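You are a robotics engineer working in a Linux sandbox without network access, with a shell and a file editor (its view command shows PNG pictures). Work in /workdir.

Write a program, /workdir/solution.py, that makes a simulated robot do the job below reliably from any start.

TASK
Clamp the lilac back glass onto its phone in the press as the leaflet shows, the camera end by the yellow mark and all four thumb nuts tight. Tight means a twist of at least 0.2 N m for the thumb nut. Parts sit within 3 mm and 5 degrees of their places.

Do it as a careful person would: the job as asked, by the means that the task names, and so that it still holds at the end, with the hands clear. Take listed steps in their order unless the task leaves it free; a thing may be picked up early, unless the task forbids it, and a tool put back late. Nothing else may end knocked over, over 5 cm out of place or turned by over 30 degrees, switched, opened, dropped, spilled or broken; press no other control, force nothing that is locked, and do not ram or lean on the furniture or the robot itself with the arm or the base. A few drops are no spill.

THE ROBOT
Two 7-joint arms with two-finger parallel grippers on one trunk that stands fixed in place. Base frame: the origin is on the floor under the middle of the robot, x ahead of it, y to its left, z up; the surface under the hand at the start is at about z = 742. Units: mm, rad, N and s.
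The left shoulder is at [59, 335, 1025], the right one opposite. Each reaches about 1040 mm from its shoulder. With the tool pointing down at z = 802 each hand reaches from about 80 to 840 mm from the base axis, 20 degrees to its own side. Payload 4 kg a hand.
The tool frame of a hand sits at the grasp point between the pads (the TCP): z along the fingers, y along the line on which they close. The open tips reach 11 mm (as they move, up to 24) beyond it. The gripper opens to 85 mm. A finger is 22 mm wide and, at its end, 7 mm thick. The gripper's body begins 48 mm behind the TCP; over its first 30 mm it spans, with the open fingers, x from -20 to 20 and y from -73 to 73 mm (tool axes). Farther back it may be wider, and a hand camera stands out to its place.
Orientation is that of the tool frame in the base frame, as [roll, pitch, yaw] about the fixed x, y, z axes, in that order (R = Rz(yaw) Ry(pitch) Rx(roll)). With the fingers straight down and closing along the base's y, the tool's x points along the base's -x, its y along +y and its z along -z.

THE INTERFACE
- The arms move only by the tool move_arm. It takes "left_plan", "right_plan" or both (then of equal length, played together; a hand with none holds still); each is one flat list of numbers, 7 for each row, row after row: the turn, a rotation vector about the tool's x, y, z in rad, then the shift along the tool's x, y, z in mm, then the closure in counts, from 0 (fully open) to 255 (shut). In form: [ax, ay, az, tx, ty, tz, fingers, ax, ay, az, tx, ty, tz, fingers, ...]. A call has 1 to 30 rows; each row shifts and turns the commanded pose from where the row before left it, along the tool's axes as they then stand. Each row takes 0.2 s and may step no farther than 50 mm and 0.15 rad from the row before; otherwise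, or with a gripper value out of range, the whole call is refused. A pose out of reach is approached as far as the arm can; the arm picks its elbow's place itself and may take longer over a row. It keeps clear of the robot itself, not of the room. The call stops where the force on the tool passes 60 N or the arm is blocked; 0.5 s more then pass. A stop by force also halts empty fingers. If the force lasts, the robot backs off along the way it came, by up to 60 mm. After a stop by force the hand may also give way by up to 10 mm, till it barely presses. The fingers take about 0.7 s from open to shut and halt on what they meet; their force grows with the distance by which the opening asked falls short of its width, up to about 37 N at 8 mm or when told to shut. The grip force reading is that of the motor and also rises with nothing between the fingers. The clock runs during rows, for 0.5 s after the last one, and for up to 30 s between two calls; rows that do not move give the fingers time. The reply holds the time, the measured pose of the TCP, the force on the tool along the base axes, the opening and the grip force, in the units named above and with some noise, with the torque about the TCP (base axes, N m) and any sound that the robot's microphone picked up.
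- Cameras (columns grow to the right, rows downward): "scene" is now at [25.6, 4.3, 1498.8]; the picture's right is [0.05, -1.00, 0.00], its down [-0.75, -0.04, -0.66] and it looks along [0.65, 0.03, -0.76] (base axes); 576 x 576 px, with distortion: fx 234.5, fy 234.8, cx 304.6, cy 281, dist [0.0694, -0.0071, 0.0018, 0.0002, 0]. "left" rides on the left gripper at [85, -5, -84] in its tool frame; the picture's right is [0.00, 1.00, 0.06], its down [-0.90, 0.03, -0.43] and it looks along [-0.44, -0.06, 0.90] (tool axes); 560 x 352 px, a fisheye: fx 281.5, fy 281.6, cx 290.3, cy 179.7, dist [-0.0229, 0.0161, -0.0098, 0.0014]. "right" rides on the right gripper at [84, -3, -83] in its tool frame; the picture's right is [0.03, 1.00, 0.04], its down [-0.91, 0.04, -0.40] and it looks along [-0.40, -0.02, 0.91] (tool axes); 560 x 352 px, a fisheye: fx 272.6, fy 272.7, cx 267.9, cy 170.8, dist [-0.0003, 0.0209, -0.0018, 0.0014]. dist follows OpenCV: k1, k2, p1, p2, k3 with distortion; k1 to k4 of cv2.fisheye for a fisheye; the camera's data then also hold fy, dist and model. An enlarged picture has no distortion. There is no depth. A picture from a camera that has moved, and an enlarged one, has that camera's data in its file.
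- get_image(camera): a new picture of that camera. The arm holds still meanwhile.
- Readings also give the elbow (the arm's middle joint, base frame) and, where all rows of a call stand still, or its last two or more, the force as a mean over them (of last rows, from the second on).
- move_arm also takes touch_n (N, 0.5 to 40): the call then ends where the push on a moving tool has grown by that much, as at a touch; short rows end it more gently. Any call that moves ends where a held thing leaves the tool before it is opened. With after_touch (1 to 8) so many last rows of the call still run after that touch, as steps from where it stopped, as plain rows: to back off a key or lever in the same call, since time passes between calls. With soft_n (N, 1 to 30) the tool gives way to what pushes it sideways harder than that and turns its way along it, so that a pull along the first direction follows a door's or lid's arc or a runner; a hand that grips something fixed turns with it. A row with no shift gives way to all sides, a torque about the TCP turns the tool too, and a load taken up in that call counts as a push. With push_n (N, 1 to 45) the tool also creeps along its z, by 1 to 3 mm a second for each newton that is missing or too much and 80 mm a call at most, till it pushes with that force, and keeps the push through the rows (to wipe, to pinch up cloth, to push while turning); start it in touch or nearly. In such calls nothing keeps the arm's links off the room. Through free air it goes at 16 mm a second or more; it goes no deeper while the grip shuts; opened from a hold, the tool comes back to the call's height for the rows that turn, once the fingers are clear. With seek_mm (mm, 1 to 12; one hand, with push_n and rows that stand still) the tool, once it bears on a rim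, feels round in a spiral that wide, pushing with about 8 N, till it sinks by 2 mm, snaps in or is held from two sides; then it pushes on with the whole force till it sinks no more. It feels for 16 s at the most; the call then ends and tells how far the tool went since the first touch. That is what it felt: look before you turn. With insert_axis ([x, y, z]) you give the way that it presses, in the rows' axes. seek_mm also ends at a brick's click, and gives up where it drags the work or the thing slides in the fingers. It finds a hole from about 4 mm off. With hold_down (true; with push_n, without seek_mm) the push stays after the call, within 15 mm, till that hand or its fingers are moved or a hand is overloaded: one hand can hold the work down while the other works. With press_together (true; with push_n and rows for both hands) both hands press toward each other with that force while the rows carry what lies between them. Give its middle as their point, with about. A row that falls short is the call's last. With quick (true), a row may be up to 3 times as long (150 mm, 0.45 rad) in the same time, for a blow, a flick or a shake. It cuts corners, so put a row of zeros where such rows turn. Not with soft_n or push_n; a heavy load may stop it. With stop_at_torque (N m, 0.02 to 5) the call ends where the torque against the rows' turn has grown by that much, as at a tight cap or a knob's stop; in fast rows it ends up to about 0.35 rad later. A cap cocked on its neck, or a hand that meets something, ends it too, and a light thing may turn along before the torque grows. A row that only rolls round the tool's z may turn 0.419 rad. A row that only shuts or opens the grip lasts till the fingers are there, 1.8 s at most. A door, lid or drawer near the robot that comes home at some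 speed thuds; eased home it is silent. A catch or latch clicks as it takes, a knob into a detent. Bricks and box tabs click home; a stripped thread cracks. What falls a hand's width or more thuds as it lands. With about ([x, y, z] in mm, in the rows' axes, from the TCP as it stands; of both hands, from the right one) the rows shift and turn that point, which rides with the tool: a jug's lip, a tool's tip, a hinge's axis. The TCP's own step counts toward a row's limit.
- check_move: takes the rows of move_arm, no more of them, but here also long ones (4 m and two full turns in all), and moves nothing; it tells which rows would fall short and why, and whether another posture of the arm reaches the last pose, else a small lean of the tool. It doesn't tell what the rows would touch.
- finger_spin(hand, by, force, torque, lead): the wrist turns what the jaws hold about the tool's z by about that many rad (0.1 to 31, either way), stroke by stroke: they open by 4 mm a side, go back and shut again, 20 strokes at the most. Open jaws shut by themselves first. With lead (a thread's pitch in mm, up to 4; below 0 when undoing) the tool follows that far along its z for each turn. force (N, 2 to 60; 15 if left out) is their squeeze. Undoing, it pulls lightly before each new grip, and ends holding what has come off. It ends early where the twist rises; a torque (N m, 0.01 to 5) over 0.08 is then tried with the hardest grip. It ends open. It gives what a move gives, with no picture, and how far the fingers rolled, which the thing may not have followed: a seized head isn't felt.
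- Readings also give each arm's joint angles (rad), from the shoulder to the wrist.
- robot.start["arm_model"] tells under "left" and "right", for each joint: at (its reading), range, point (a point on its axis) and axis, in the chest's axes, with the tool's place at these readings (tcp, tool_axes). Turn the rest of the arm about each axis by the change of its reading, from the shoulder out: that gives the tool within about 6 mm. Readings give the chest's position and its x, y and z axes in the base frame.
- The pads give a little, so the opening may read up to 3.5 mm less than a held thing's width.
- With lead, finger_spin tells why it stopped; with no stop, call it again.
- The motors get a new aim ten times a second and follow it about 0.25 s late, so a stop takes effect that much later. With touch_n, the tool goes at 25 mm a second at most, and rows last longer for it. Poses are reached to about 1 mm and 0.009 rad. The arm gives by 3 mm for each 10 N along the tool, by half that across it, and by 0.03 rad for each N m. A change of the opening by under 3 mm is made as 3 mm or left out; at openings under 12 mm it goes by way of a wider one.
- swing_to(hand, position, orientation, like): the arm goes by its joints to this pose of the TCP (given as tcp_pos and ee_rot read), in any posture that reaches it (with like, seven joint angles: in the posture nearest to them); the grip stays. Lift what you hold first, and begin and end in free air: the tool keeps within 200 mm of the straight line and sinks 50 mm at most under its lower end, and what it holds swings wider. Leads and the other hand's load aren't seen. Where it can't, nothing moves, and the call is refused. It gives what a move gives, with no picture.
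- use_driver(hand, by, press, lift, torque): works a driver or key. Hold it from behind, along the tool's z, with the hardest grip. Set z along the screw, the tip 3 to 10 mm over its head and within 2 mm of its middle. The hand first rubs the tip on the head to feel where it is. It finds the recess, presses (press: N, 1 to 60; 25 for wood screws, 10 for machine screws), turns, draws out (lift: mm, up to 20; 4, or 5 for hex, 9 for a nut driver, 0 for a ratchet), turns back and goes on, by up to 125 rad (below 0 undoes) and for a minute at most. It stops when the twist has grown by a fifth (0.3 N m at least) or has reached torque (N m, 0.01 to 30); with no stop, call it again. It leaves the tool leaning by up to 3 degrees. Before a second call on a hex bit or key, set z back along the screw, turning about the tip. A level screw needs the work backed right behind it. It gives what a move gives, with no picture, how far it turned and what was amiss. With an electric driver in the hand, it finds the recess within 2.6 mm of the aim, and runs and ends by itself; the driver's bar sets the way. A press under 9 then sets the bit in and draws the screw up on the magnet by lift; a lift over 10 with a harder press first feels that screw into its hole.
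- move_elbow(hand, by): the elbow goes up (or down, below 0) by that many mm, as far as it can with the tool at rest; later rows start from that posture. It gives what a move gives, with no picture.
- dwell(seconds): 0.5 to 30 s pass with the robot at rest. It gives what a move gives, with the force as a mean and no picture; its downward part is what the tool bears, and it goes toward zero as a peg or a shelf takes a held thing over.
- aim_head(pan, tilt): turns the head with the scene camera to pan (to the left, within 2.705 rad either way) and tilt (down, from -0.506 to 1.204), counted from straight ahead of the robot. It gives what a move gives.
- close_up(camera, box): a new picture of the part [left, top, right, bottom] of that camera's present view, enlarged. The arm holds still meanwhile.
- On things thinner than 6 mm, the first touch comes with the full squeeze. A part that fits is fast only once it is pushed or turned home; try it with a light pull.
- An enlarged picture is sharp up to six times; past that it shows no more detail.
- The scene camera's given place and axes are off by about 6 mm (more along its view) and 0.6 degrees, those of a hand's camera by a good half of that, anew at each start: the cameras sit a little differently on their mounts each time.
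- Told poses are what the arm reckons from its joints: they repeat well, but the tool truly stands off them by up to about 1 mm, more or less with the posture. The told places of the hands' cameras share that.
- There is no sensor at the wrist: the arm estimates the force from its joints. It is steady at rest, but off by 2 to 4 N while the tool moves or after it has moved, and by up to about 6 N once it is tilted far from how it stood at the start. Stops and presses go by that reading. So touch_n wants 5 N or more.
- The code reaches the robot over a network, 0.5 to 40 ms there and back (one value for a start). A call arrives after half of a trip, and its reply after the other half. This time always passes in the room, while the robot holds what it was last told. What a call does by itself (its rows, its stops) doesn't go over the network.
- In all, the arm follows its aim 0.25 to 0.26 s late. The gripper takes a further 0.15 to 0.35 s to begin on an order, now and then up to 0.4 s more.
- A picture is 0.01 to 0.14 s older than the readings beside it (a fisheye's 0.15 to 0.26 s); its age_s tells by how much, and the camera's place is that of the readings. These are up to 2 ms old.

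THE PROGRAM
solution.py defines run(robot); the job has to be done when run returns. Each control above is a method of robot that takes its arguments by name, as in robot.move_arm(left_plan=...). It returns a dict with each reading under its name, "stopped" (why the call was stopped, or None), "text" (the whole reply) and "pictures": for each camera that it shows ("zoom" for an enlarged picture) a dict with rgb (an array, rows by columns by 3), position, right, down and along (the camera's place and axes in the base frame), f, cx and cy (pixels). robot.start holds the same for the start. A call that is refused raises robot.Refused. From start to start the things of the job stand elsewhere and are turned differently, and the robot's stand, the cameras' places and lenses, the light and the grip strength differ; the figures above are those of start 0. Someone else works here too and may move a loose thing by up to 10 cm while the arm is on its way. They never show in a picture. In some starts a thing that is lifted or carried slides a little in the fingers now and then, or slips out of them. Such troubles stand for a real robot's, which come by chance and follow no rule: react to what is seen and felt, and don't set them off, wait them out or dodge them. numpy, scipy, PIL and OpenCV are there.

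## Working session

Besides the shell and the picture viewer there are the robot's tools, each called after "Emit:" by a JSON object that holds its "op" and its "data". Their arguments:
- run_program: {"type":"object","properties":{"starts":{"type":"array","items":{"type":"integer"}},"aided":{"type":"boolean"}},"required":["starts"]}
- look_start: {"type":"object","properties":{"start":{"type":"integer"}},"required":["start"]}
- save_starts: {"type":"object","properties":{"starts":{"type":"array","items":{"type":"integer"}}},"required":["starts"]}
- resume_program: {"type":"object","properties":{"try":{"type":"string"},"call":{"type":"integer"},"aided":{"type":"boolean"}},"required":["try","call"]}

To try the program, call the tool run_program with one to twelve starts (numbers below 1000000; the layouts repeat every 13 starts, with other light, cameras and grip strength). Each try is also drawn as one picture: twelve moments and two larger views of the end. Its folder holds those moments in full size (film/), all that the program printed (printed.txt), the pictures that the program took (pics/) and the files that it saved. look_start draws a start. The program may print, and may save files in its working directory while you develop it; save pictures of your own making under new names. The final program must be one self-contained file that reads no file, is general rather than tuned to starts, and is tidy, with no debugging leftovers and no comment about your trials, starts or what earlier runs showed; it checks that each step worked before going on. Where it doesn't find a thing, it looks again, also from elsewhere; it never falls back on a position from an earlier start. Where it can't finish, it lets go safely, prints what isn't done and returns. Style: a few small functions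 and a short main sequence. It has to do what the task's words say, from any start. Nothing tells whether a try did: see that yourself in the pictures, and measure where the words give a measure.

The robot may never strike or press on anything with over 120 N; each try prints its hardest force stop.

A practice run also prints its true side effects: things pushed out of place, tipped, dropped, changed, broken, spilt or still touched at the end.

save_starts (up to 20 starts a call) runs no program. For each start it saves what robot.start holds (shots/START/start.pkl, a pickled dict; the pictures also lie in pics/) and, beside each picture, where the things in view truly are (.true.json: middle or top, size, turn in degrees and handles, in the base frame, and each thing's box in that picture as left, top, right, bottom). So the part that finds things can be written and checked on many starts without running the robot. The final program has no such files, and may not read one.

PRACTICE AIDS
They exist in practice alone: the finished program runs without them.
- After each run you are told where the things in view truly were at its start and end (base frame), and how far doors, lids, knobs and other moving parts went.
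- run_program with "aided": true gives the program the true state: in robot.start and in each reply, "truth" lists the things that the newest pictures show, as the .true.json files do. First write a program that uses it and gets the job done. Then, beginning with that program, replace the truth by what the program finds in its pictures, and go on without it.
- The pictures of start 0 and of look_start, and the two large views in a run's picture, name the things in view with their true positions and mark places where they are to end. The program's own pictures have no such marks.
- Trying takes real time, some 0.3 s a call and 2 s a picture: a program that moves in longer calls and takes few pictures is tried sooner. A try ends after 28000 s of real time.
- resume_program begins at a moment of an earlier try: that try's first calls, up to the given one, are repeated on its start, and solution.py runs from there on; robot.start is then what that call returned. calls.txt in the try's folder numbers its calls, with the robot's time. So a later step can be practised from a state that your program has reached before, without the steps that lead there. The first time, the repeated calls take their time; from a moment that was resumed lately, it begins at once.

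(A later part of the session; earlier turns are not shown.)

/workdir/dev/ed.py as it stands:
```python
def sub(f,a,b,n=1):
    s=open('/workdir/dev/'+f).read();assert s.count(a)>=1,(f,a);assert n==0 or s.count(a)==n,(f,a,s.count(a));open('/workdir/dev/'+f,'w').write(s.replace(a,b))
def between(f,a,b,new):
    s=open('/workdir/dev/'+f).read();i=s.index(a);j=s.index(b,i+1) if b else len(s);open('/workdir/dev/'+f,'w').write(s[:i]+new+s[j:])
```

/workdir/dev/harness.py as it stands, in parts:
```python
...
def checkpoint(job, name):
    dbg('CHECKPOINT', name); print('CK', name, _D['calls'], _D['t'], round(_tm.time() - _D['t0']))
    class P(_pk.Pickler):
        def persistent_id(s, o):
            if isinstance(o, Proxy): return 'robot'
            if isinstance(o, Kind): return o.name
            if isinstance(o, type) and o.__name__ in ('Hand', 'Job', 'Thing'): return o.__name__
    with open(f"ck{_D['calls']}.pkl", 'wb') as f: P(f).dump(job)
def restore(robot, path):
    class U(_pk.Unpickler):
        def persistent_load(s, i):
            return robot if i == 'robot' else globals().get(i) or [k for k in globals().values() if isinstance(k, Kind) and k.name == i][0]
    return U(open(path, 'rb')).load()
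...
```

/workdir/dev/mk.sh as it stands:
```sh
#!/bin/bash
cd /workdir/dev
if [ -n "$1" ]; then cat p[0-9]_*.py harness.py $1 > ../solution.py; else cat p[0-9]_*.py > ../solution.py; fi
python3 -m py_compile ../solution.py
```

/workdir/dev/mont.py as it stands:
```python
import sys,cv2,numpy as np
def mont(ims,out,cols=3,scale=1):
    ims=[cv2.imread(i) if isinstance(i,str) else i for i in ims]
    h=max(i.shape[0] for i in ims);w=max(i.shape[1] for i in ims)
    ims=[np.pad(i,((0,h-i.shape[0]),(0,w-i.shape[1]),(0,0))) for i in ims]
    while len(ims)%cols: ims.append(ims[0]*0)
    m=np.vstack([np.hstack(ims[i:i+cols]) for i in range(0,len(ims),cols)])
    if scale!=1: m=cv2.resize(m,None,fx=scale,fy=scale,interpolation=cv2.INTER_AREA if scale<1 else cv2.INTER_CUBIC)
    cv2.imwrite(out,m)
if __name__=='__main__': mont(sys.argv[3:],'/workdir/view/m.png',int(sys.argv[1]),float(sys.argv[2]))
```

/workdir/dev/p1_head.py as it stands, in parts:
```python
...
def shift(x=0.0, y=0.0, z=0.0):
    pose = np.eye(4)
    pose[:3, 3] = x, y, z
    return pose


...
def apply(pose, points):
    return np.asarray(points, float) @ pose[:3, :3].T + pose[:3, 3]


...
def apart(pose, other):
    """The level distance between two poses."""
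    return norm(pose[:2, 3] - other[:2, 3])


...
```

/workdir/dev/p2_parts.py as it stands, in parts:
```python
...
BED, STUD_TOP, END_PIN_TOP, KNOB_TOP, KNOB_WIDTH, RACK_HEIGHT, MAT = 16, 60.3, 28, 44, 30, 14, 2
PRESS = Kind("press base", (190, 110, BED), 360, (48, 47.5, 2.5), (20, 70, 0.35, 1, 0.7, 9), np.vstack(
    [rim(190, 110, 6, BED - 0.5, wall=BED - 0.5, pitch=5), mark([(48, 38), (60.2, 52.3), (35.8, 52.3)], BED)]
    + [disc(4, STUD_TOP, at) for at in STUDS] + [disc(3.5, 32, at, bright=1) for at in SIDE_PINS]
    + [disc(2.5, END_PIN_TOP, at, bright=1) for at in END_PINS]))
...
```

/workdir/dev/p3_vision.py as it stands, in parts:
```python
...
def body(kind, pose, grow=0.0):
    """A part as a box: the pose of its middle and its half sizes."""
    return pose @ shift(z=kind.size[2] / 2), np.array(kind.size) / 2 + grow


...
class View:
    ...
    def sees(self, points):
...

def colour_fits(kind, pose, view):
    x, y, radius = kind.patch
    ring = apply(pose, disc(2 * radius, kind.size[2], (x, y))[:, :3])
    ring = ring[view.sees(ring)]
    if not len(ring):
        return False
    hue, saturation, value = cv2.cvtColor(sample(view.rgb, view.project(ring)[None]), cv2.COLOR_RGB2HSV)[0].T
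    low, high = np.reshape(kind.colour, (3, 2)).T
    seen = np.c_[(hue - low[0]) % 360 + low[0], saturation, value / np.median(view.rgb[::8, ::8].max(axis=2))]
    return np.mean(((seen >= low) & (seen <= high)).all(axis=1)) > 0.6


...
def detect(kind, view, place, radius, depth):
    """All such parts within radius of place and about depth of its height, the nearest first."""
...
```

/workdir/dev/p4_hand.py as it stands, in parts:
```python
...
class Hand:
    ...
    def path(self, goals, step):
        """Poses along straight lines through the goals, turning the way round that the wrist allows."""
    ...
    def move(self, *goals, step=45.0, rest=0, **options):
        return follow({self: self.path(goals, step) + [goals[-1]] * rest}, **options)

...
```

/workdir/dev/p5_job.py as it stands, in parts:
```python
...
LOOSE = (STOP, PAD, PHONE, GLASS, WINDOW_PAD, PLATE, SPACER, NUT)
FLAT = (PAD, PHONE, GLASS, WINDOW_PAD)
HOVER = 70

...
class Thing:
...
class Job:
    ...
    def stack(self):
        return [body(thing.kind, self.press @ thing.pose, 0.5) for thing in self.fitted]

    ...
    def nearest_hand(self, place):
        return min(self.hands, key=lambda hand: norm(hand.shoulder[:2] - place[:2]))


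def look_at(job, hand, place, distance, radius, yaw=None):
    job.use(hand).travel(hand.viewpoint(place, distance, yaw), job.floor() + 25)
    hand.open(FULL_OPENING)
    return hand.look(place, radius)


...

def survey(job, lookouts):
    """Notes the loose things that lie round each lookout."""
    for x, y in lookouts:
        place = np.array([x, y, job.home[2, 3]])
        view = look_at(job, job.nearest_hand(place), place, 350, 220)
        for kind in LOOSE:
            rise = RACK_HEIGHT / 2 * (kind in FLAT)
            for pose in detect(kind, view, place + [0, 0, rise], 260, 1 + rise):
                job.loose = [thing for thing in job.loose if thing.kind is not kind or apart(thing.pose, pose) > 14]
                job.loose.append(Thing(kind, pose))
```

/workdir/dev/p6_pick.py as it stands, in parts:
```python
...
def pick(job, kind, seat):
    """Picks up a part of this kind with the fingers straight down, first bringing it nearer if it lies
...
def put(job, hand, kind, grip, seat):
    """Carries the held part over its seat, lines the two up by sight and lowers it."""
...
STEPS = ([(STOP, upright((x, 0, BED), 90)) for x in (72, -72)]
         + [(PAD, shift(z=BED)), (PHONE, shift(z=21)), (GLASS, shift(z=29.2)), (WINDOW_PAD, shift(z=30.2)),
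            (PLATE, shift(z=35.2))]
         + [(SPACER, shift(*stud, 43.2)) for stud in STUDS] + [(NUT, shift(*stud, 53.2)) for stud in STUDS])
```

```bash
cd /workdir/dev; cat p6_pick.py; cat e4.py; cat harness.py; cat ed.py; cat vis.py
```

```text
def room(job, points, without=None):
    """The distance of each of these points, seen from above, from the nearest thing on the bench."""
    things = [thing for thing in job.loose if thing is not without] + [Thing(PRESS, job.press)]
    things += [Thing(PHONE, pose) for pose in job.vacated if on_rack(job, pose)]
    gaps = [np.abs(apply(inv(thing.pose), points)[:, :2]) - np.array(thing.kind.size[:2]) / 2 for thing in things]
    return norm(np.maximum(gaps, 0), axis=2).min(axis=0)


def on_rack(job, pose):
    return pose[2, 3] > job.home[2, 3] + RACK_HEIGHT / 2


def best_grasp(job, thing, seat, tilt=0):
    """The cost, hand and tool pose of the best grasp that also reaches the seat, or None."""
    width, tips, _ = GRIPS[thing.kind]
    offsets = (90, 270) if thing.kind is PLATE else (0, 180) if thing.kind.period else range(0, 360, 15)
    fingers = [(x, y * (width / 2 + out), 0) for x in (-11, 0, 11) for y in (1, -1) for out in (5, 14)]
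    options = []
    for hand in job.hands:
        for offset in offsets:
            grasp = tips_at(thing.pose[:3, 3] + [0, 0, tips], yaw_of(thing.pose) + offset, width, tilt)
            if hand.reaches(grasp) and hand.reaches(grasp @ shift(z=-HOVER)):
                grip = inv(grasp) @ thing.pose
                end = job.press @ seat_for(job, hand, thing.kind, grip, seat) @ inv(grip)
                crowded = max(0.0, 14 - room(job, apply(grasp, fingers), thing).min())
                rolls = hand.roll(grasp), hand.roll(end)
                if hand.reaches(shift(z=HOVER) @ end):
                    options.append((np.abs(rolls).max() + 0.2 * np.ptp(rolls) + 15 * crowded, hand, grasp))
    return min(options, key=lambda option: option[0], default=None)


def seat_for(job, hand, kind, grip, seat):
    """Of the equivalent ways in which the part fits its seat, the easiest on the wrist."""
    seats = [seat @ turn(z=angle) for angle in range(0, 360, kind.period or 15)]
    return min(seats, key=lambda seat: abs(hand.roll(job.press @ seat @ inv(grip))))


def rake(job, thing):
    """Hooks both fingertips behind the far edge of a flat part and draws it toward a vacated place."""
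    hand, yaw = job.nearest_hand(thing.pose[:, 3]), wrap(yaw_of(thing.pose) + 90, 180)
    free = [pose for pose in [job.home] + job.vacated if on_rack(job, pose) == on_rack(job, thing.pose)]
    way = min([pose[:2, 3] for pose in free], key=lambda place: place[0], default=hand.shoulder[:2]) - thing.pose[:2, 3]
    way *= next((d for d in range(20, 200, 5) if norm(thing.pose[:2, 3] + d * way / norm(way) - hand.shoulder[:2])
                 < ARM_SPAN - 35), 200) / norm(way)
    opening, tips = (22, -4) if thing.kind is GLASS else (44, 0.8)
    behind = apply(upright(thing.pose[:, 3], yaw), [thing.kind.size[1] / 2 + 17, 0, tips])
    for tilt in range(0, 55, 3):
        start = tips_at(behind, yaw, opening, tilt)
        if hand.reaches(shift(4) @ start) and hand.reaches(shift(4) @ start @ shift(z=-HOVER)):
            break
    job.use(hand).travel(start @ shift(z=-HOVER), job.floor())
    hand.open(opening)
    hand.go(start @ shift(z=-15))
    if not hand.move(start, step=3, touch_n=8):
        hand.move(shift(*way) @ start, step=5, touch_n=15)
        thing.pose = shift(*(hand.aim - start)[:2, 3]) @ thing.pose
    hand.move(hand.aim @ shift(4), hand.aim @ shift(4, 0, -HOVER))


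def grasp_thing(job, thing, hand, grasp):
    """Looks at the thing from just above the grasp, takes it and lifts it. Gives its pose in the tool."""
    kind, (width, _, squeeze) = thing.kind, GRIPS[thing.kind]
    job.use(hand).travel(grasp @ shift(z=-HOVER), job.floor() + 10)
    hand.open(width + (14 if kind.size[0] > 100 else 9))
    view = hand.look(thing.pose[:, 3], kind.size[0] / 2 + 30)
    found = detect(kind, view, thing.pose[:3, 3], 25, 3 if kind.size[0] > 100 else 0.7)
    if not found:
        job.loose.remove(thing)
        raise Retry(f"the {kind.name} is no longer where it was")
    spin = wrap(yaw_of(found[0]) - yaw_of(thing.pose), 180) if kind.period else 0
    grasp = upright(found[0][:, 3], spin) @ shift(*-thing.pose[:3, 3]) @ grasp
    thing.pose = found[0]
    hand.go(grasp @ shift(z=-(30 if kind is PLATE else kind.size[2] + 6)))
    if hand.move(grasp, step=5, touch_n=9) and hand.pose[2, 3] > grasp[2, 3] + 1.5:
        raise Retry(f"the fingers met something on their way to the {kind.name}")
    grip = inv(hand.pose) @ thing.pose
    hand.open(width - squeeze)
    if abs(hand.opening - width + 1) > 3.5:
        raise Retry(f"the {kind.name} isn't between the fingers")
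    job.loose.remove(thing)
    job.vacated += [thing.pose] * (kind in FLAT)
    hand.move(hand.aim @ shift(z=-0.1), shift(z=4) @ hand.aim, shift(z=4) @ hand.aim @ shift(z=-26), step=13)
    return shift(y=-grip[1, 3]) @ grip


def set_down(job, hand, kind, grip):
    """Puts what the hand holds on a free place of the mat within easy reach."""
    spots = np.array([apply(job.home, (x, y, 0)) for x in range(-90, 91, 15) for y in range(-30, 31, 15)])
    beyond = np.maximum(0, norm(spots[:, :2] - hand.shoulder[:2], axis=1) - (ARM_SPAN - 35))
    outline = kind.edges[:, :3] @ job.home[:3, :3].T
    gaps = np.array([min(25, room(job, spot + outline).min()) for spot in spots])
    spot = upright(spots[np.argmax(gaps - beyond)], yaw_of(job.home))
    rest = job.press @ seat_for(job, hand, kind, grip, inv(job.press) @ spot)
    hand.travel(shift(z=8) @ rest @ inv(grip), hand.aim[2, 3], step=25)
    hand.move(shift(z=-1.5) @ rest @ inv(grip), step=3, touch_n=10)
    hand.open(GRIPS[kind][0] + 12)
    hand.move(hand.aim @ shift(z=-HOVER))
    job.loose.append(Thing(kind, rest))


def pick(job, kind, seat):
    """Picks up a part of this kind with the fingers straight down, first bringing it nearer if it lies
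    beyond that reach. Gives the hand and the part's pose in its tool."""
    for _ in range(4):
        for lookout in LOOKOUTS:
            if not any(thing.kind is kind for thing in job.loose):
                survey(job, [lookout])
        things = [thing for thing in job.loose if thing.kind is kind]
        if not things:
            raise GiveUp(f"no {kind.name} is to be seen")
        for tilt in range(0, 1 if kind in FLAT else 50, 4):
            options = [(*option, thing) for thing in things if (option := best_grasp(job, thing, seat, tilt))]
            if options:
                _, hand, grasp, thing = min(options, key=lambda option: option[0])
                grip = grasp_thing(job, thing, hand, grasp)
                if not tilt:
                    return hand, grip
                set_down(job, hand, kind, grip)
                break
        else:
            rake(job, things[0])
    raise Retry(f"the {kind.name} stays out of reach")


def measure_grip(hand, kind, grip):
    """The pose of the held part in the tool, from a picture."""
    pose = hand.pose @ grip
    view = hand.look(apply(pose, [0, 0, kind.size[2] / 2]), 0.6 * kind.size[0] + 14)
    pose, score = refine(kind, pose, view, (3, 3, 0.7, 1, 1, 2 * bool(kind.period)))
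    return inv(hand.pose) @ pose


def measure_press(job, hand, boxes=()):
    view = hand.look(apply(job.press, [0, 0, 35]), 125, job.stack() + list(boxes))
    pose, score = refine(PRESS, job.press, view, (2, 2, 0.3, 0, 0, 1))
    if score > 0.55:
        job.press = pose
    return view


def put(job, hand, kind, grip, seat):
    """Carries the held part over its seat, lines the two up by sight and lowers it."""
    seat = seat_for(job, hand, kind, grip, seat)
    entry = (END_PIN_TOP if kind is STOP else 32 if kind in FLAT else STUD_TOP) - seat[2, 3]

    def over(height):
        return shift(z=height) @ job.press @ seat @ inv(grip)

    clear = (88 if kind in (SPACER, NUT) else 70) - seat[2, 3]
    hand.travel(over(clear) @ shift(-40 if kind.size[0] > 100 else -15), over(clear)[2, 3], step=30)
    grip = measure_grip(hand, kind, grip)
    measure_press(job, hand, [body(kind, hand.pose @ grip, 1)])
    hand.go(over(clear), over(entry + 3), step=20)
    grip = measure_grip(hand, kind, grip)
    hand.go(over(entry + 3))
    hand.move(over({GLASS: 2.5, NUT: entry - 1}.get(kind, -0.7)), step=2.5, touch_n=10)
    dbg("SEAT", six(inv(job.press @ seat) @ hand.pose @ grip))
    if kind is NUT:
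        return
    hand.open(GRIPS[kind][0] + 8)
    hand.go(over(clear) @ shift(-15))
    view = hand.look(apply(job.press @ seat, [0, 0, kind.size[2]]), 0.6 * kind.size[0] + 14)
    pose, score = refine(kind, job.press @ seat, view, (2, 2, 1, 1, 1, 2 * bool(kind.period)))
    job.fitted.append(Thing(kind, seat))


STEPS = ([(STOP, upright((x, 0, BED), 90)) for x in (72, -72)]
         + [(PAD, shift(z=BED)), (PHONE, shift(z=21)), (GLASS, shift(z=29.2)), (WINDOW_PAD, shift(z=30.2)),
            (PLATE, shift(z=35.2))]
         + [(SPACER, shift(*stud, 43.2)) for stud in STUDS] + [(NUT, shift(*stud, 53.2)) for stud in STUDS])


def dev(robot):
    job=Job([Hand(robot,s) for s in('left','right')])
    set_up(job)
    for h in job.hands: dbg('CAL',six(h.correction),six(job.press))
    survey(job,LOOKOUTS[:2])
    for t in job.loose: dbg('LOOSE',t.kind.name,six(t.pose))
    checkpoint(job,'surveyed %d'%len(job.loose))
    for kind,seat in STEPS[:12]:
        hand,grip=pick(job,kind,seat);put(job,hand,kind,grip,seat);checkpoint(job,kind.name)


# ======== DEV HARNESS
import pickle as _pk, time as _tm, sys as _sys, traceback as _tb
np.set_printoptions(suppress=True, linewidth=170, precision=1)
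_D = dict(calls=0, pics=0, t=0, log=[], truth=None, out=None)
def six(p): return np.r_[p[:3, 3], Rotation.from_matrix(p[:3, :3]).as_euler('xyz', degrees=True)]
def dbg(*a):
    if _D['out'] is None: _D['out'] = open('dbg.txt', 'w')
    print(f"[{_D['calls']} {_D['t']:.0f}s]", *a, file=_D['out'], flush=True)
class Proxy:
    def __init__(s, r): s.r = r; s.start = r.start; s.Refused = r.Refused
    def __getattr__(s, n):
        if n.startswith('__'): raise AttributeError(n)
        def call(**k):
            r = getattr(s.r, n)(**k); _D['calls'] += 1; _D['t'] = r.get('t', _D['t']); _D['last'] = r
            if r.get('pictures'): _D['pics'] += 1
            if r.get('truth') and r.get('pictures'): _D['truth'] = r['truth']
            if n not in ('close_up', 'get_image'):
                side = k.get('hand') or ('left' if 'left_plan' in k else 'right')
                extra = [l for l in r['text'].split('\n') if not l.startswith(('left_', 'right_', 'chest', 't:', 'head', 'left joints', 'right joints'))]
                dbg('  .', n[:4], side[0], np.array(r[side + '_tcp_pos']), np.degrees(r[side + '_ee_rot']), 'w', r[side + '_grip_width'], r[side + '_gripper_force'], 'F', r[side + '_force'], 'Tz', r[side + '_torque'][2], 'q', np.array(r[side + '_joint angles'])[[2, 4, 5, 6]], {a: b for a, b in k.items() if 'plan' not in a} or '', *extra)
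            return r
        return call
_look, _refine = Hand.look, refine
def look(self, *a, **k):
    v = _look(self, *a, **k); v.n = _D['pics']; v.truth = _D['truth']; v.tool = self.pose; v.side = self.side; v.opening = self.opening
    _D['log'].append(('view', v.n, {a: b for a, b in v.__dict__.items() if a != 'rgb'})); return v
Hand.look = look
def refine(kind, guess, view, spread, *a, **k):
    p, q = _refine(kind, guess, view, spread, *a, **k); by = _sys._getframe(1).f_code.co_name
    _D['log'].append(('fit', view.n, dict(kind=kind.name, guess=guess, pose=p, q=q, spread=spread, by=by, boxes=list(view.boxes))))
    T = [t for t in view.truth or [] if all(w in t['name'] for w in kind.name.split())]
    T = min(T, key=lambda t: norm(np.array(t['centre'][:2]) - p[:2, 3])) if T else None
    dbg(f'fit#{view.n}', by, kind.name, six(p), f'q={q:.2f}', 'd', six(inv(guess) @ p), *(('true', T['centre'][:2], T['foot_top_z'][0], T['yaw'], T['tilt']) if T else ()))
    return p, q
def checkpoint(job, name):
    dbg('CHECKPOINT', name); print('CK', name, _D['calls'], _D['t'], round(_tm.time() - _D['t0']))
    class P(_pk.Pickler):
        def persistent_id(s, o):
            if isinstance(o, Proxy): return 'robot'
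            if isinstance(o, Kind): return o.name
            if isinstance(o, type) and o.__name__ in ('Hand', 'Job', 'Thing'): return o.__name__
    with open(f"ck{_D['calls']}.pkl", 'wb') as f: P(f).dump(job)
def restore(robot, path):
    class U(_pk.Unpickler):
        def persistent_load(s, i):
            return robot if i == 'robot' else globals().get(i) or [k for k in globals().values() if isinstance(k, Kind) and k.name == i][0]
    return U(open(path, 'rb')).load()
_run = globals().get('run')
def run(robot):
    _D['t0'] = _tm.time()
    try: dev(Proxy(robot))
    except Exception: print(_tb.format_exc()[-1500:]); dbg(_tb.format_exc())
    finally: _pk.dump(_D['log'], open('log.pkl', 'wb')); print('real', round(_tm.time() - _D['t0']))
def sub(f,a,b,n=1):
    s=open('/workdir/dev/'+f).read();assert s.count(a)>=1,(f,a);assert n==0 or s.count(a)==n,(f,a,s.count(a));open('/workdir/dev/'+f,'w').write(s.replace(a,b))
def between(f,a,b,new):
    s=open('/workdir/dev/'+f).read();i=s.index(a);j=s.index(b,i+1) if b else len(s);open('/workdir/dev/'+f,'w').write(s[:i]+new+s[j:])
import pickle,sys,time,glob
for f in('p1_head','p2_parts','p3_vision'): exec(open(f'/workdir/dev/{f}.py').read())
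from mont import mont
np.set_printoptions(suppress=True,linewidth=170,precision=2)
def draw(view,items,crop=True,size=560):
    im=view.rgb[...,::-1].clip(0,255).astype(np.uint8).copy();lo=np.zeros(2);sc=size/im.shape[0]
    if crop and items:
        U=np.vstack([view.project(apply(p,k.edges[:,:3])) for k,p in items]).clip(0,559);w=max(np.ptp(U,axis=0).max()*1.35,40);lo=(U.min(0)+U.max(0))/2-w/2;sc=size/w
    im=cv2.warpAffine(im,np.array([[sc,0,-lo[0]*sc],[0,sc,-lo[1]*sc]]),(size,size),flags=cv2.INTER_CUBIC)
    for k,p in items:
        m=match_edges(k,p,view,1.);e=misses(m,p,view)
        for u,w,d in zip(view.project(apply(p,m[0][:,:3])),m[3],e):
            cv2.circle(im,tuple(np.rint((u-lo)*sc*16).astype(int).tolist()),14,(0,255,0) if w>0 and abs(d)<.45 else (0,0,255),-1,cv2.LINE_AA,4)
    return im
def six(p): return np.r_[p[:3,3],Rotation.from_matrix(p[:3,:3]).as_euler('xyz',degrees=True)]
def fingers(v):
    T=shift(*v['tcp']);T[:3,:3]=v['R'];w=v['w']
    return [(T@shift(0,s*(w/2+10),-15),np.array([13,11,28+(85-w)/6])) for s in(1,-1)]+[(T@shift(0,0,-60),np.array([20,73,35]))]
```

```bash
cd /workdir; ls runs/010_start0 runs/010_start0/pics; grep -E "LOOSE|CAL|SEAT|CHECK" runs/010_start0/dbg.txt; awk -F'[][ ]' '$2>=65' runs/010_start0/dbg.txt | cut -c1-230
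```

```text
runs/010_start0:
calls.txt
ck64.pkl
ck85.pkl
dbg.txt
film
film.png
log.pkl
pics
printed.txt
solution.py

runs/010_start0/pics:
000_left.json
000_left.png
000_right.json
000_right.png
000_scene.json
000_scene.png
004_zoom.json
004_zoom.png
030_zoom.json
030_zoom.png
033_zoom.json
033_zoom.png
035_zoom.json
035_zoom.png
039_zoom.json
039_zoom.png
042_zoom.json
042_zoom.png
056_zoom.json
056_zoom.png
058_zoom.json
058_zoom.png
061_zoom.json
061_zoom.png
063_zoom.json
063_zoom.png
076_zoom.json
076_zoom.png
083_zoom.json
083_zoom.png
090_zoom.json
090_zoom.png
097_zoom.json
097_zoom.png
098_zoom.json
098_zoom.png
102_zoom.json
102_zoom.png
107_zoom.json
107_zoom.png
113_zoom.json
113_zoom.png
[54 118s] CAL [-0.2 -3.4 -1.1 -0.2  0.1  0.1] [495.6   4.7 741.9   0.    0.   92.3]
[54 118s] CAL [  2.    2.2 -10.7  -0.1   0.   -0. ] [495.6   4.7 741.9   0.    0.   92.3]
[64 140s] LOOSE end stop [646.7 186.7 743.4   0.    0.    7.6]
[64 140s] LOOSE plain pad [851.  110.2 745.1   0.    0.   77.9]
[64 140s] LOOSE phone [667.5 294.3 759.2   0.    0.  -86.9]
[64 140s] LOOSE back glass [ 754.5  295.3  759.7    0.     0.  -104.8]
[64 140s] LOOSE windowed pad [853.1 289.5 759.2   0.    0.  -84.3]
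[64 140s] LOOSE spacer [749.  180.3 743.7   0.    0.    0. ]
[64 140s] LOOSE spacer [971.4 154.  743.9   0.    0.    0. ]
[64 140s] LOOSE end stop [ 642.8 -199.2  743.6    0.     0.   138.8]
[64 140s] LOOSE plain pad [841.5  79.2 745.3   0.    0.   77.7]
[64 140s] LOOSE pressure plate [ 825.7 -113.1  746.2    0.     0.   100.8]
[64 140s] LOOSE spacer [ 737.7 -136.7  743.6    0.     0.     0. ]
[64 140s] LOOSE spacer [ 699.6 -104.3  743.7    0.     0.     0. ]
[64 140s] LOOSE spacer [ 727.7 -215.   743.7    0.     0.     0. ]
[64 140s] LOOSE thumb nut [ 712.7 -180.4  744.2    0.     0.     0. ]
[64 140s] LOOSE thumb nut [650.9 -76.3 744.5   0.    0.    0. ]
[64 140s] LOOSE thumb nut [ 604.6 -123.   743.8    0.     0.     0. ]
[64 140s] LOOSE thumb nut [ 614.1 -234.7  744.3    0.     0.     0. ]
[64 140s] CHECKPOINT surveyed 17
[82 167s] SEAT [-0.9 -0.5  0.2  0.   0.2  0.4]
[85 170s] CHECKPOINT end stop
[65 148s]   . move r [ 480.1 -401.   988.1] [180.   -0.6  15.2] w 84.7 0.0 F [0.4, 1.5, 1.2] Tz -0.04 q [-0.2  0.1  1.2  0.4] 
[66 150s]   . move l [646.3 185.3 840.5] [179.9   0.    7.1] w 84.7 0.1 F [-2.2, 0.0, 0.0] Tz -0.08 q [ 0.  -0.   1.1 -0.4] 
[67 152s]   . move l [645.3 187.7 840.9] [179.9   0.    7.6] w 84.7 0.1 F [-0.5, -1.3, -1.3] Tz -0.05 q [ 0.  -0.   1.1 -0.4] 
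[68 153s]   . move l [646.3 186.5 840.8] [179.9   0.1   7.6] w 84.7 0.0 F [-0.7, -0.7, -0.8] Tz -0.14 q [ 0.  -0.   1.1 -0.4] 
[69 155s]   . move l [646.3 186.5 840.8] [179.9   0.1   7.8] w 26.5 0.1 F [-0.7, -0.5, -0.6] Tz -0.13 q [ 0.  -0.   1.1 -0.4] 
[70 155s] fit#13 detect end stop [646.8 187.4 744.1   0.    0.    7.5] q=0.98 d [ 0.1 -0.3  0.7  0.   0.   1.1] true [646.0, 187.0] 744.0 -83.0 0
[70 155s] fit#13 detect end stop [659.2 189.  744.1   0.    0.    7.5] q=0.55 d [-1.  -0.4  0.8  0.   0.  -2.2] true [646.0, 187.0] 744.0 -83.0 0
[70 155s] fit#13 detect end stop [640.1 186.5 744.2   0.    0.    7.5] q=0.56 d [ 0.1 -0.2  0.8  0.   0.   1.1] true [646.0, 187.0] 744.0 -83.0 0
[70 155s] fit#13 detect end stop [634.5 185.8 744.2   0.    0.    7.5] q=0.51 d [0.3 0.  0.8 0.  0.  1.1] true [646.0, 187.0] 744.0 -83.0 0
[71 156s]   . move l [646.4 186.9 793. ] [179.9   0.1   7.8] w 26.5 0.0 F [-0.4, -1.4, -0.5] Tz 0.02 q [ 0.  -0.   1.  -0.4] 
[72 157s]   . move l [646.2 186.9 770.7] [179.9   0.1   7.8] w 26.5 0.0 F [-1.3, -1.0, -0.4] Tz 0.07 q [ 0.  -0.   1.  -0.4] {'touch_n': 9}
[73 158s]   . move l [646.1 186.9 770.7] [179.9   0.1   7.6] w 18.0 28.6 F [-1.1, -0.5, 0.6] Tz 0.16 q [ 0.  -0.   1.  -0.4] 
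[74 160s]   . move l [646.5 187.  801.6] [179.9   0.1   7.6] w 18.0 28.9 F [-2.8, 0.0, -1.1] Tz -0.13 q [ 0.  -0.   1.  -0.4] 
[75 162s]   . move l [476.9  75.8 839.1] [179.7   0.3   2.7] w 18.0 28.8 F [-0.1, -1.8, -2.1] Tz -0.08 q [-0.  -0.   0.8 -0.6] 
[76 162s] fit#14 measure_grip end stop [477.4  75.6 812.4  -0.2   0.5   3.6] q=0.90 d [-0.1 -0.1 -0.1 -0.1  0.3  1.2] true [477.0, 76.0] 812.0 -87.0 0
[77 162s] fit#15 measure_press press base [497.3   4.5 742.1   0.    0.   92.3] q=0.88 d [-0.3 -1.7  0.3  0.   0.   0.1] true [495.0, 5.0] 742.0 -88.0 0
[78 164s]   . move l [493.7  75.7 799.5] [179.7  -0.2   1.7] w 18.0 28.7 F [0.3, -1.6, -1.7] Tz -0.13 q [-0.  -0.   0.8 -0.6] 
[79 165s]   . move l [494.   76.9 799.8] [179.7  -0.2   1.7] w 18.0 29.2 F [0.4, -1.3, -2.0] Tz -0.13 q [-0.  -0.   0.8 -0.6] 
[80 165s] fit#16 measure_grip end stop [494.6  76.8 773.3  -0.5  -0.    2.7] q=0.92 d [-0.1  0.1  0.2 -0.2  0.   0.1] true [494.0, 77.0] 773.0 -88.0 0
[81 166s]   . move l [494.   76.8 799.8] [179.7  -0.2   1.7] w 18.0 29.2 F [0.6, -1.3, -2.0] Tz -0.14 q [-0.  -0.   0.8 -0.6] 
[82 167s]   . move l [493.   75.8 784.8] [-179.8    0.     1.7] w 18.0 29.2 F [-4.1, -2.0, 0.3] Tz 0.19 q [ 0.   0.   0.7 -0.6] {'touch_n': 10}
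[82 167s] SEAT [-0.9 -0.5  0.2  0.   0.2  0.4]
[83 168s]   . move l [494.2  76.  784.8] [-179.9    0.     1.2] w 25.8 0.0 F [-1.7, -1.6, -1.3] Tz 0.07 q [ 0.   0.   0.7 -0.6] 
[84 170s]   . move l [479.2  75.6 839.1] [-179.9    0.     1.2] w 25.8 0.1 F [-0.9, 0.1, -1.3] Tz -0.15 q [ 0.   0.   0.8 -0.6] 
[85 170s] fit#17 put end stop [494.2  76.3 757.9   0.1  -0.1   1.6] q=0.97 d [-0.2 -0.2 -0.3  0.1 -0.1 -0.7] true [493.0, 76.0] 758.0 -89.0 0
[85 170s] CHECKPOINT end stop
[86 173s]   . move l [479.7 398.8 991.2] [-180.     0.1  -14.7] w 25.8 0.1 F [-3.1, -1.8, -1.4] Tz -0.25 q [ 0.  -0.   1.2  0.4] 
[87 175s]   . move r [ 643.6 -198.9  840.4] [-179.7    0.   -40.9] w 84.7 0.1 F [1.8, 1.1, 2.0] Tz 0.14 q [ 0.2 -0.1  1.1 -0.8] 
[88 176s]   . move r [ 642.5 -199.3  840.6] [-179.6   -0.1  -40.9] w 84.7 0.1 F [-0.2, 0.1, 2.0] Tz 0.17 q [ 0.2 -0.1  1.1 -0.8] 
[89 178s]   . move r [ 642.6 -199.2  840.8] [-179.6   -0.1  -40.9] w 26.9 0.0 F [0.1, -0.2, 2.2] Tz 0.17 q [ 0.2 -0.1  1.1 -0.8] 
[90 178s] fit#18 detect end stop [ 642.3 -199.   743.7    0.     0.   138.8] q=0.98 d [-0.2 -0.4  0.2  0.   0.   0.4] true [642.0, -199.0] 744.0 -131.0 0
[90 178s] fit#18 detect end stop [ 651.8 -207.3  744.     0.     0.   138.8] q=0.51 d [ 0.8 -0.   0.4  0.   0.  -2.8] true [642.0, -199.0] 744.0 -131.0 0
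[91 179s]   . move r [ 642.8 -199.   793. ] [-179.6    0.   -40.9] w 26.9 0.0 F [0.4, -1.4, 1.1] Tz 0.19 q [ 0.2 -0.1  1.  -0.8] 
[92 181s]   . move r [ 642.7 -199.2  770.8] [-179.6    0.   -40.9] w 26.9 0.1 F [-1.3, -0.7, 2.1] Tz 0.1 q [ 0.1 -0.2  0.9 -0.8] {'touch_n': 9}
[93 182s]   . move r [ 642.7 -199.2  770.8] [-179.6    0.   -40.9] w 9.9 0.2 F [-1.2, -0.7, 2.1] Tz 0.1 q [ 0.1 -0.2  0.9 -0.8] 
[93 182s] Traceback (most recent call last):
<run_path>.Retry: the end stop isn't between the fingers
```

View /workdir/start0/pics/000_scene.png

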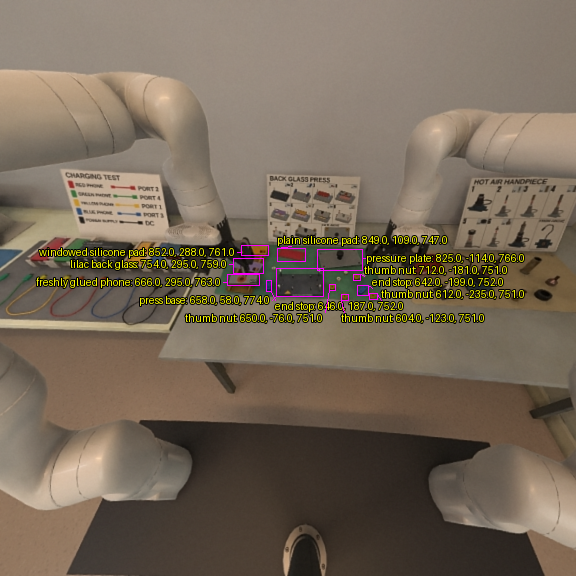

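```bash
cd /workdir/dev; cat > /tmp/ed1.py <<'EOF'
import sys; sys.path.insert(0,'/workdir/dev')
from ed import *
between('p5_job.py','def survey(job',None,'''def survey(job, lookouts):
    """Notes the loose things that lie round each lookout, and forgets those that have gone from there."""
    for x, y in lookouts:
        place = np.array([x, y, job.home[2, 3]])
        view = look_at(job, job.nearest_hand(place), place, 350, 220)
        view.boxes += [body(PRESS, job.press, 1)] + job.stack()
        for kind in LOOSE:
            rise = RACK_HEIGHT / 2 * (kind in FLAT)
            job.loose = [thing for thing in job.loose if thing.kind is not kind or not in_sight(kind, thing.pose, view)
                         or apart(thing.pose, shift(*place)) > 240]
            for pose in detect(kind, view, place + [0, 0, rise], 260, 1 + rise):
                known = any(thing.kind is kind and apart(thing.pose, pose) < 14 for thing in job.loose)
                if in_sight(kind, pose, view) and pose[0, 3] < BENCH_DEPTH and not known:
                    job.loose.append(Thing(kind, pose))


''')
sub('p5_job.py','HOVER = 70','HOVER, BENCH_DEPTH = 70, 940')
sub('p3_vision.py','def colour_fits(','''def in_sight(kind, pose, view):
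    return view.sees(apply(pose, kind.edges[:, :3])).mean() > 0.9


def colour_fits(''')
EOF
python3 /tmp/ed1.py
cat > e6.py <<'EOF'
def dev(robot):
    job=restore(robot,'/workdir/runs/010_start0/ck85.pkl')
    job.loose=[t for t in job.loose if t.pose[0,3]<940 and abs(t.pose[1,3]-79.2)>1]
    for kind,seat in STEPS[1:7]:
        for i in range(2):
            try:
                hand,grip=pick(job,kind,seat);put(job,hand,kind,grip,seat);checkpoint(job,kind.name);break
            except Retry as e:
                print('RETRY',e)
                hand=min(job.hands,key=lambda h:h.pose[2,3])
                hand.move(hand.aim@shift(z=-60))
                survey(job,[hand.pose[:2,3]])
        else: return
EOF
./mk.sh e6.py
```

```text
(no output)
```

Emit:
{"op": "resume_program", "data": {"try": "010_start0", "call": 85, "aided": true}}

```text
start 0: the program ran to its end; ended at 342 s after 118 calls; force stops 0; side effects: none; picture: runs/011_start0/film.png
truly, at the start (base frame, mm): press base middle [658.0, 58.0, 774.0], turned -87.0 degrees; plain silicone pad middle [849.0, 109.0, 747.0], turned -103.0 degrees; freshly glued phone middle [666.0, 295.0, 763.0], turned 93.0 degrees; lilac back glass middle [754.0, 295.0, 759.0], turned 75.0 degrees; windowed silicone pad middle [852.0, 288.0, 761.0], turned 95.0 degrees; pressure plate middle [825.0, -114.0, 766.0], turned -79.0 degrees; end stop middle [646.0, 187.0, 752.0], turned -83.0 degrees; end stop middle [642.0, -199.0, 752.0], turned -131.0 degrees; nylon spacer middle [699.0, -105.0, 749.0], turned -90.0 degrees; nylon spacer middle [737.0, -137.0, 749.0], turned -109.0 degrees; nylon spacer middle [727.0, -215.0, 749.0], turned -104.0 degrees; nylon spacer middle [748.0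, 180.0, 749.0], turned -91.0 degrees; thumb nut middle [604.0, -123.0, 751.0], turned -88.0 degrees; thumb nut middle [712.0, -181.0, 751.0], turned -116.0 degrees; thumb nut middle [612.0, -235.0, 751.0], turned -99.0 degrees; thumb nut middle [650.0, -76.0, 751.0], turned -123.0 degrees
truly, at the end (base frame, mm): press base middle [495.0, 5.0, 772.0], turned -88.0 degrees; plain silicone pad middle [495.0, 3.0, 761.0], turned -88.0 degrees; freshly glued phone middle [496.0, 5.0, 768.0], turned -88.0 degrees; lilac back glass middle [578.0, 131.0, 744.0], turned -37.0 degrees; windowed silicone pad middle [852.0, 288.0, 761.0], turned 95.0 degrees; pressure plate middle [825.0, -114.0, 766.0], turned -79.0 degrees; end stop middle [493.0, 77.0, 766.0], turned -88.0 degrees; end stop middle [498.0, -68.0, 766.0], turned -88.0 degrees; nylon spacer middle [699.0, -105.0, 749.0], turned -90.0 degrees; nylon spacer middle [737.0, -137.0, 749.0], turned -109.0 degrees; nylon spacer middle [727.0, -215.0, 749.0], turned -104.0 degrees; nylon spacer middle [743.0, 183.0, 749.0], turned -106.0 degrees; thumb nut middle [604.0, -123.0, 751.0], turned -88.0 degrees; thumb nut middle [712.0, -181.0, 751.0], turned -116.0 degrees; thumb nut middle [612.0, -235.0, 751.0], turned -99.0 degrees; thumb nut middle [650.0, -76.0, 751.0], turned -123.0 degrees
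RETRY the end stop isn't between the fingers
CK end stop 32 213.0 42
RETRY the plain pad is no longer where it was
CK plain pad 74 279.8 99
CK phone 93 305.5 127
RETRY stopped in row 17 (left hand): the held thing left the tool; the commanded pose is now the measured one
RETRY the left arm falls short
real 172
```

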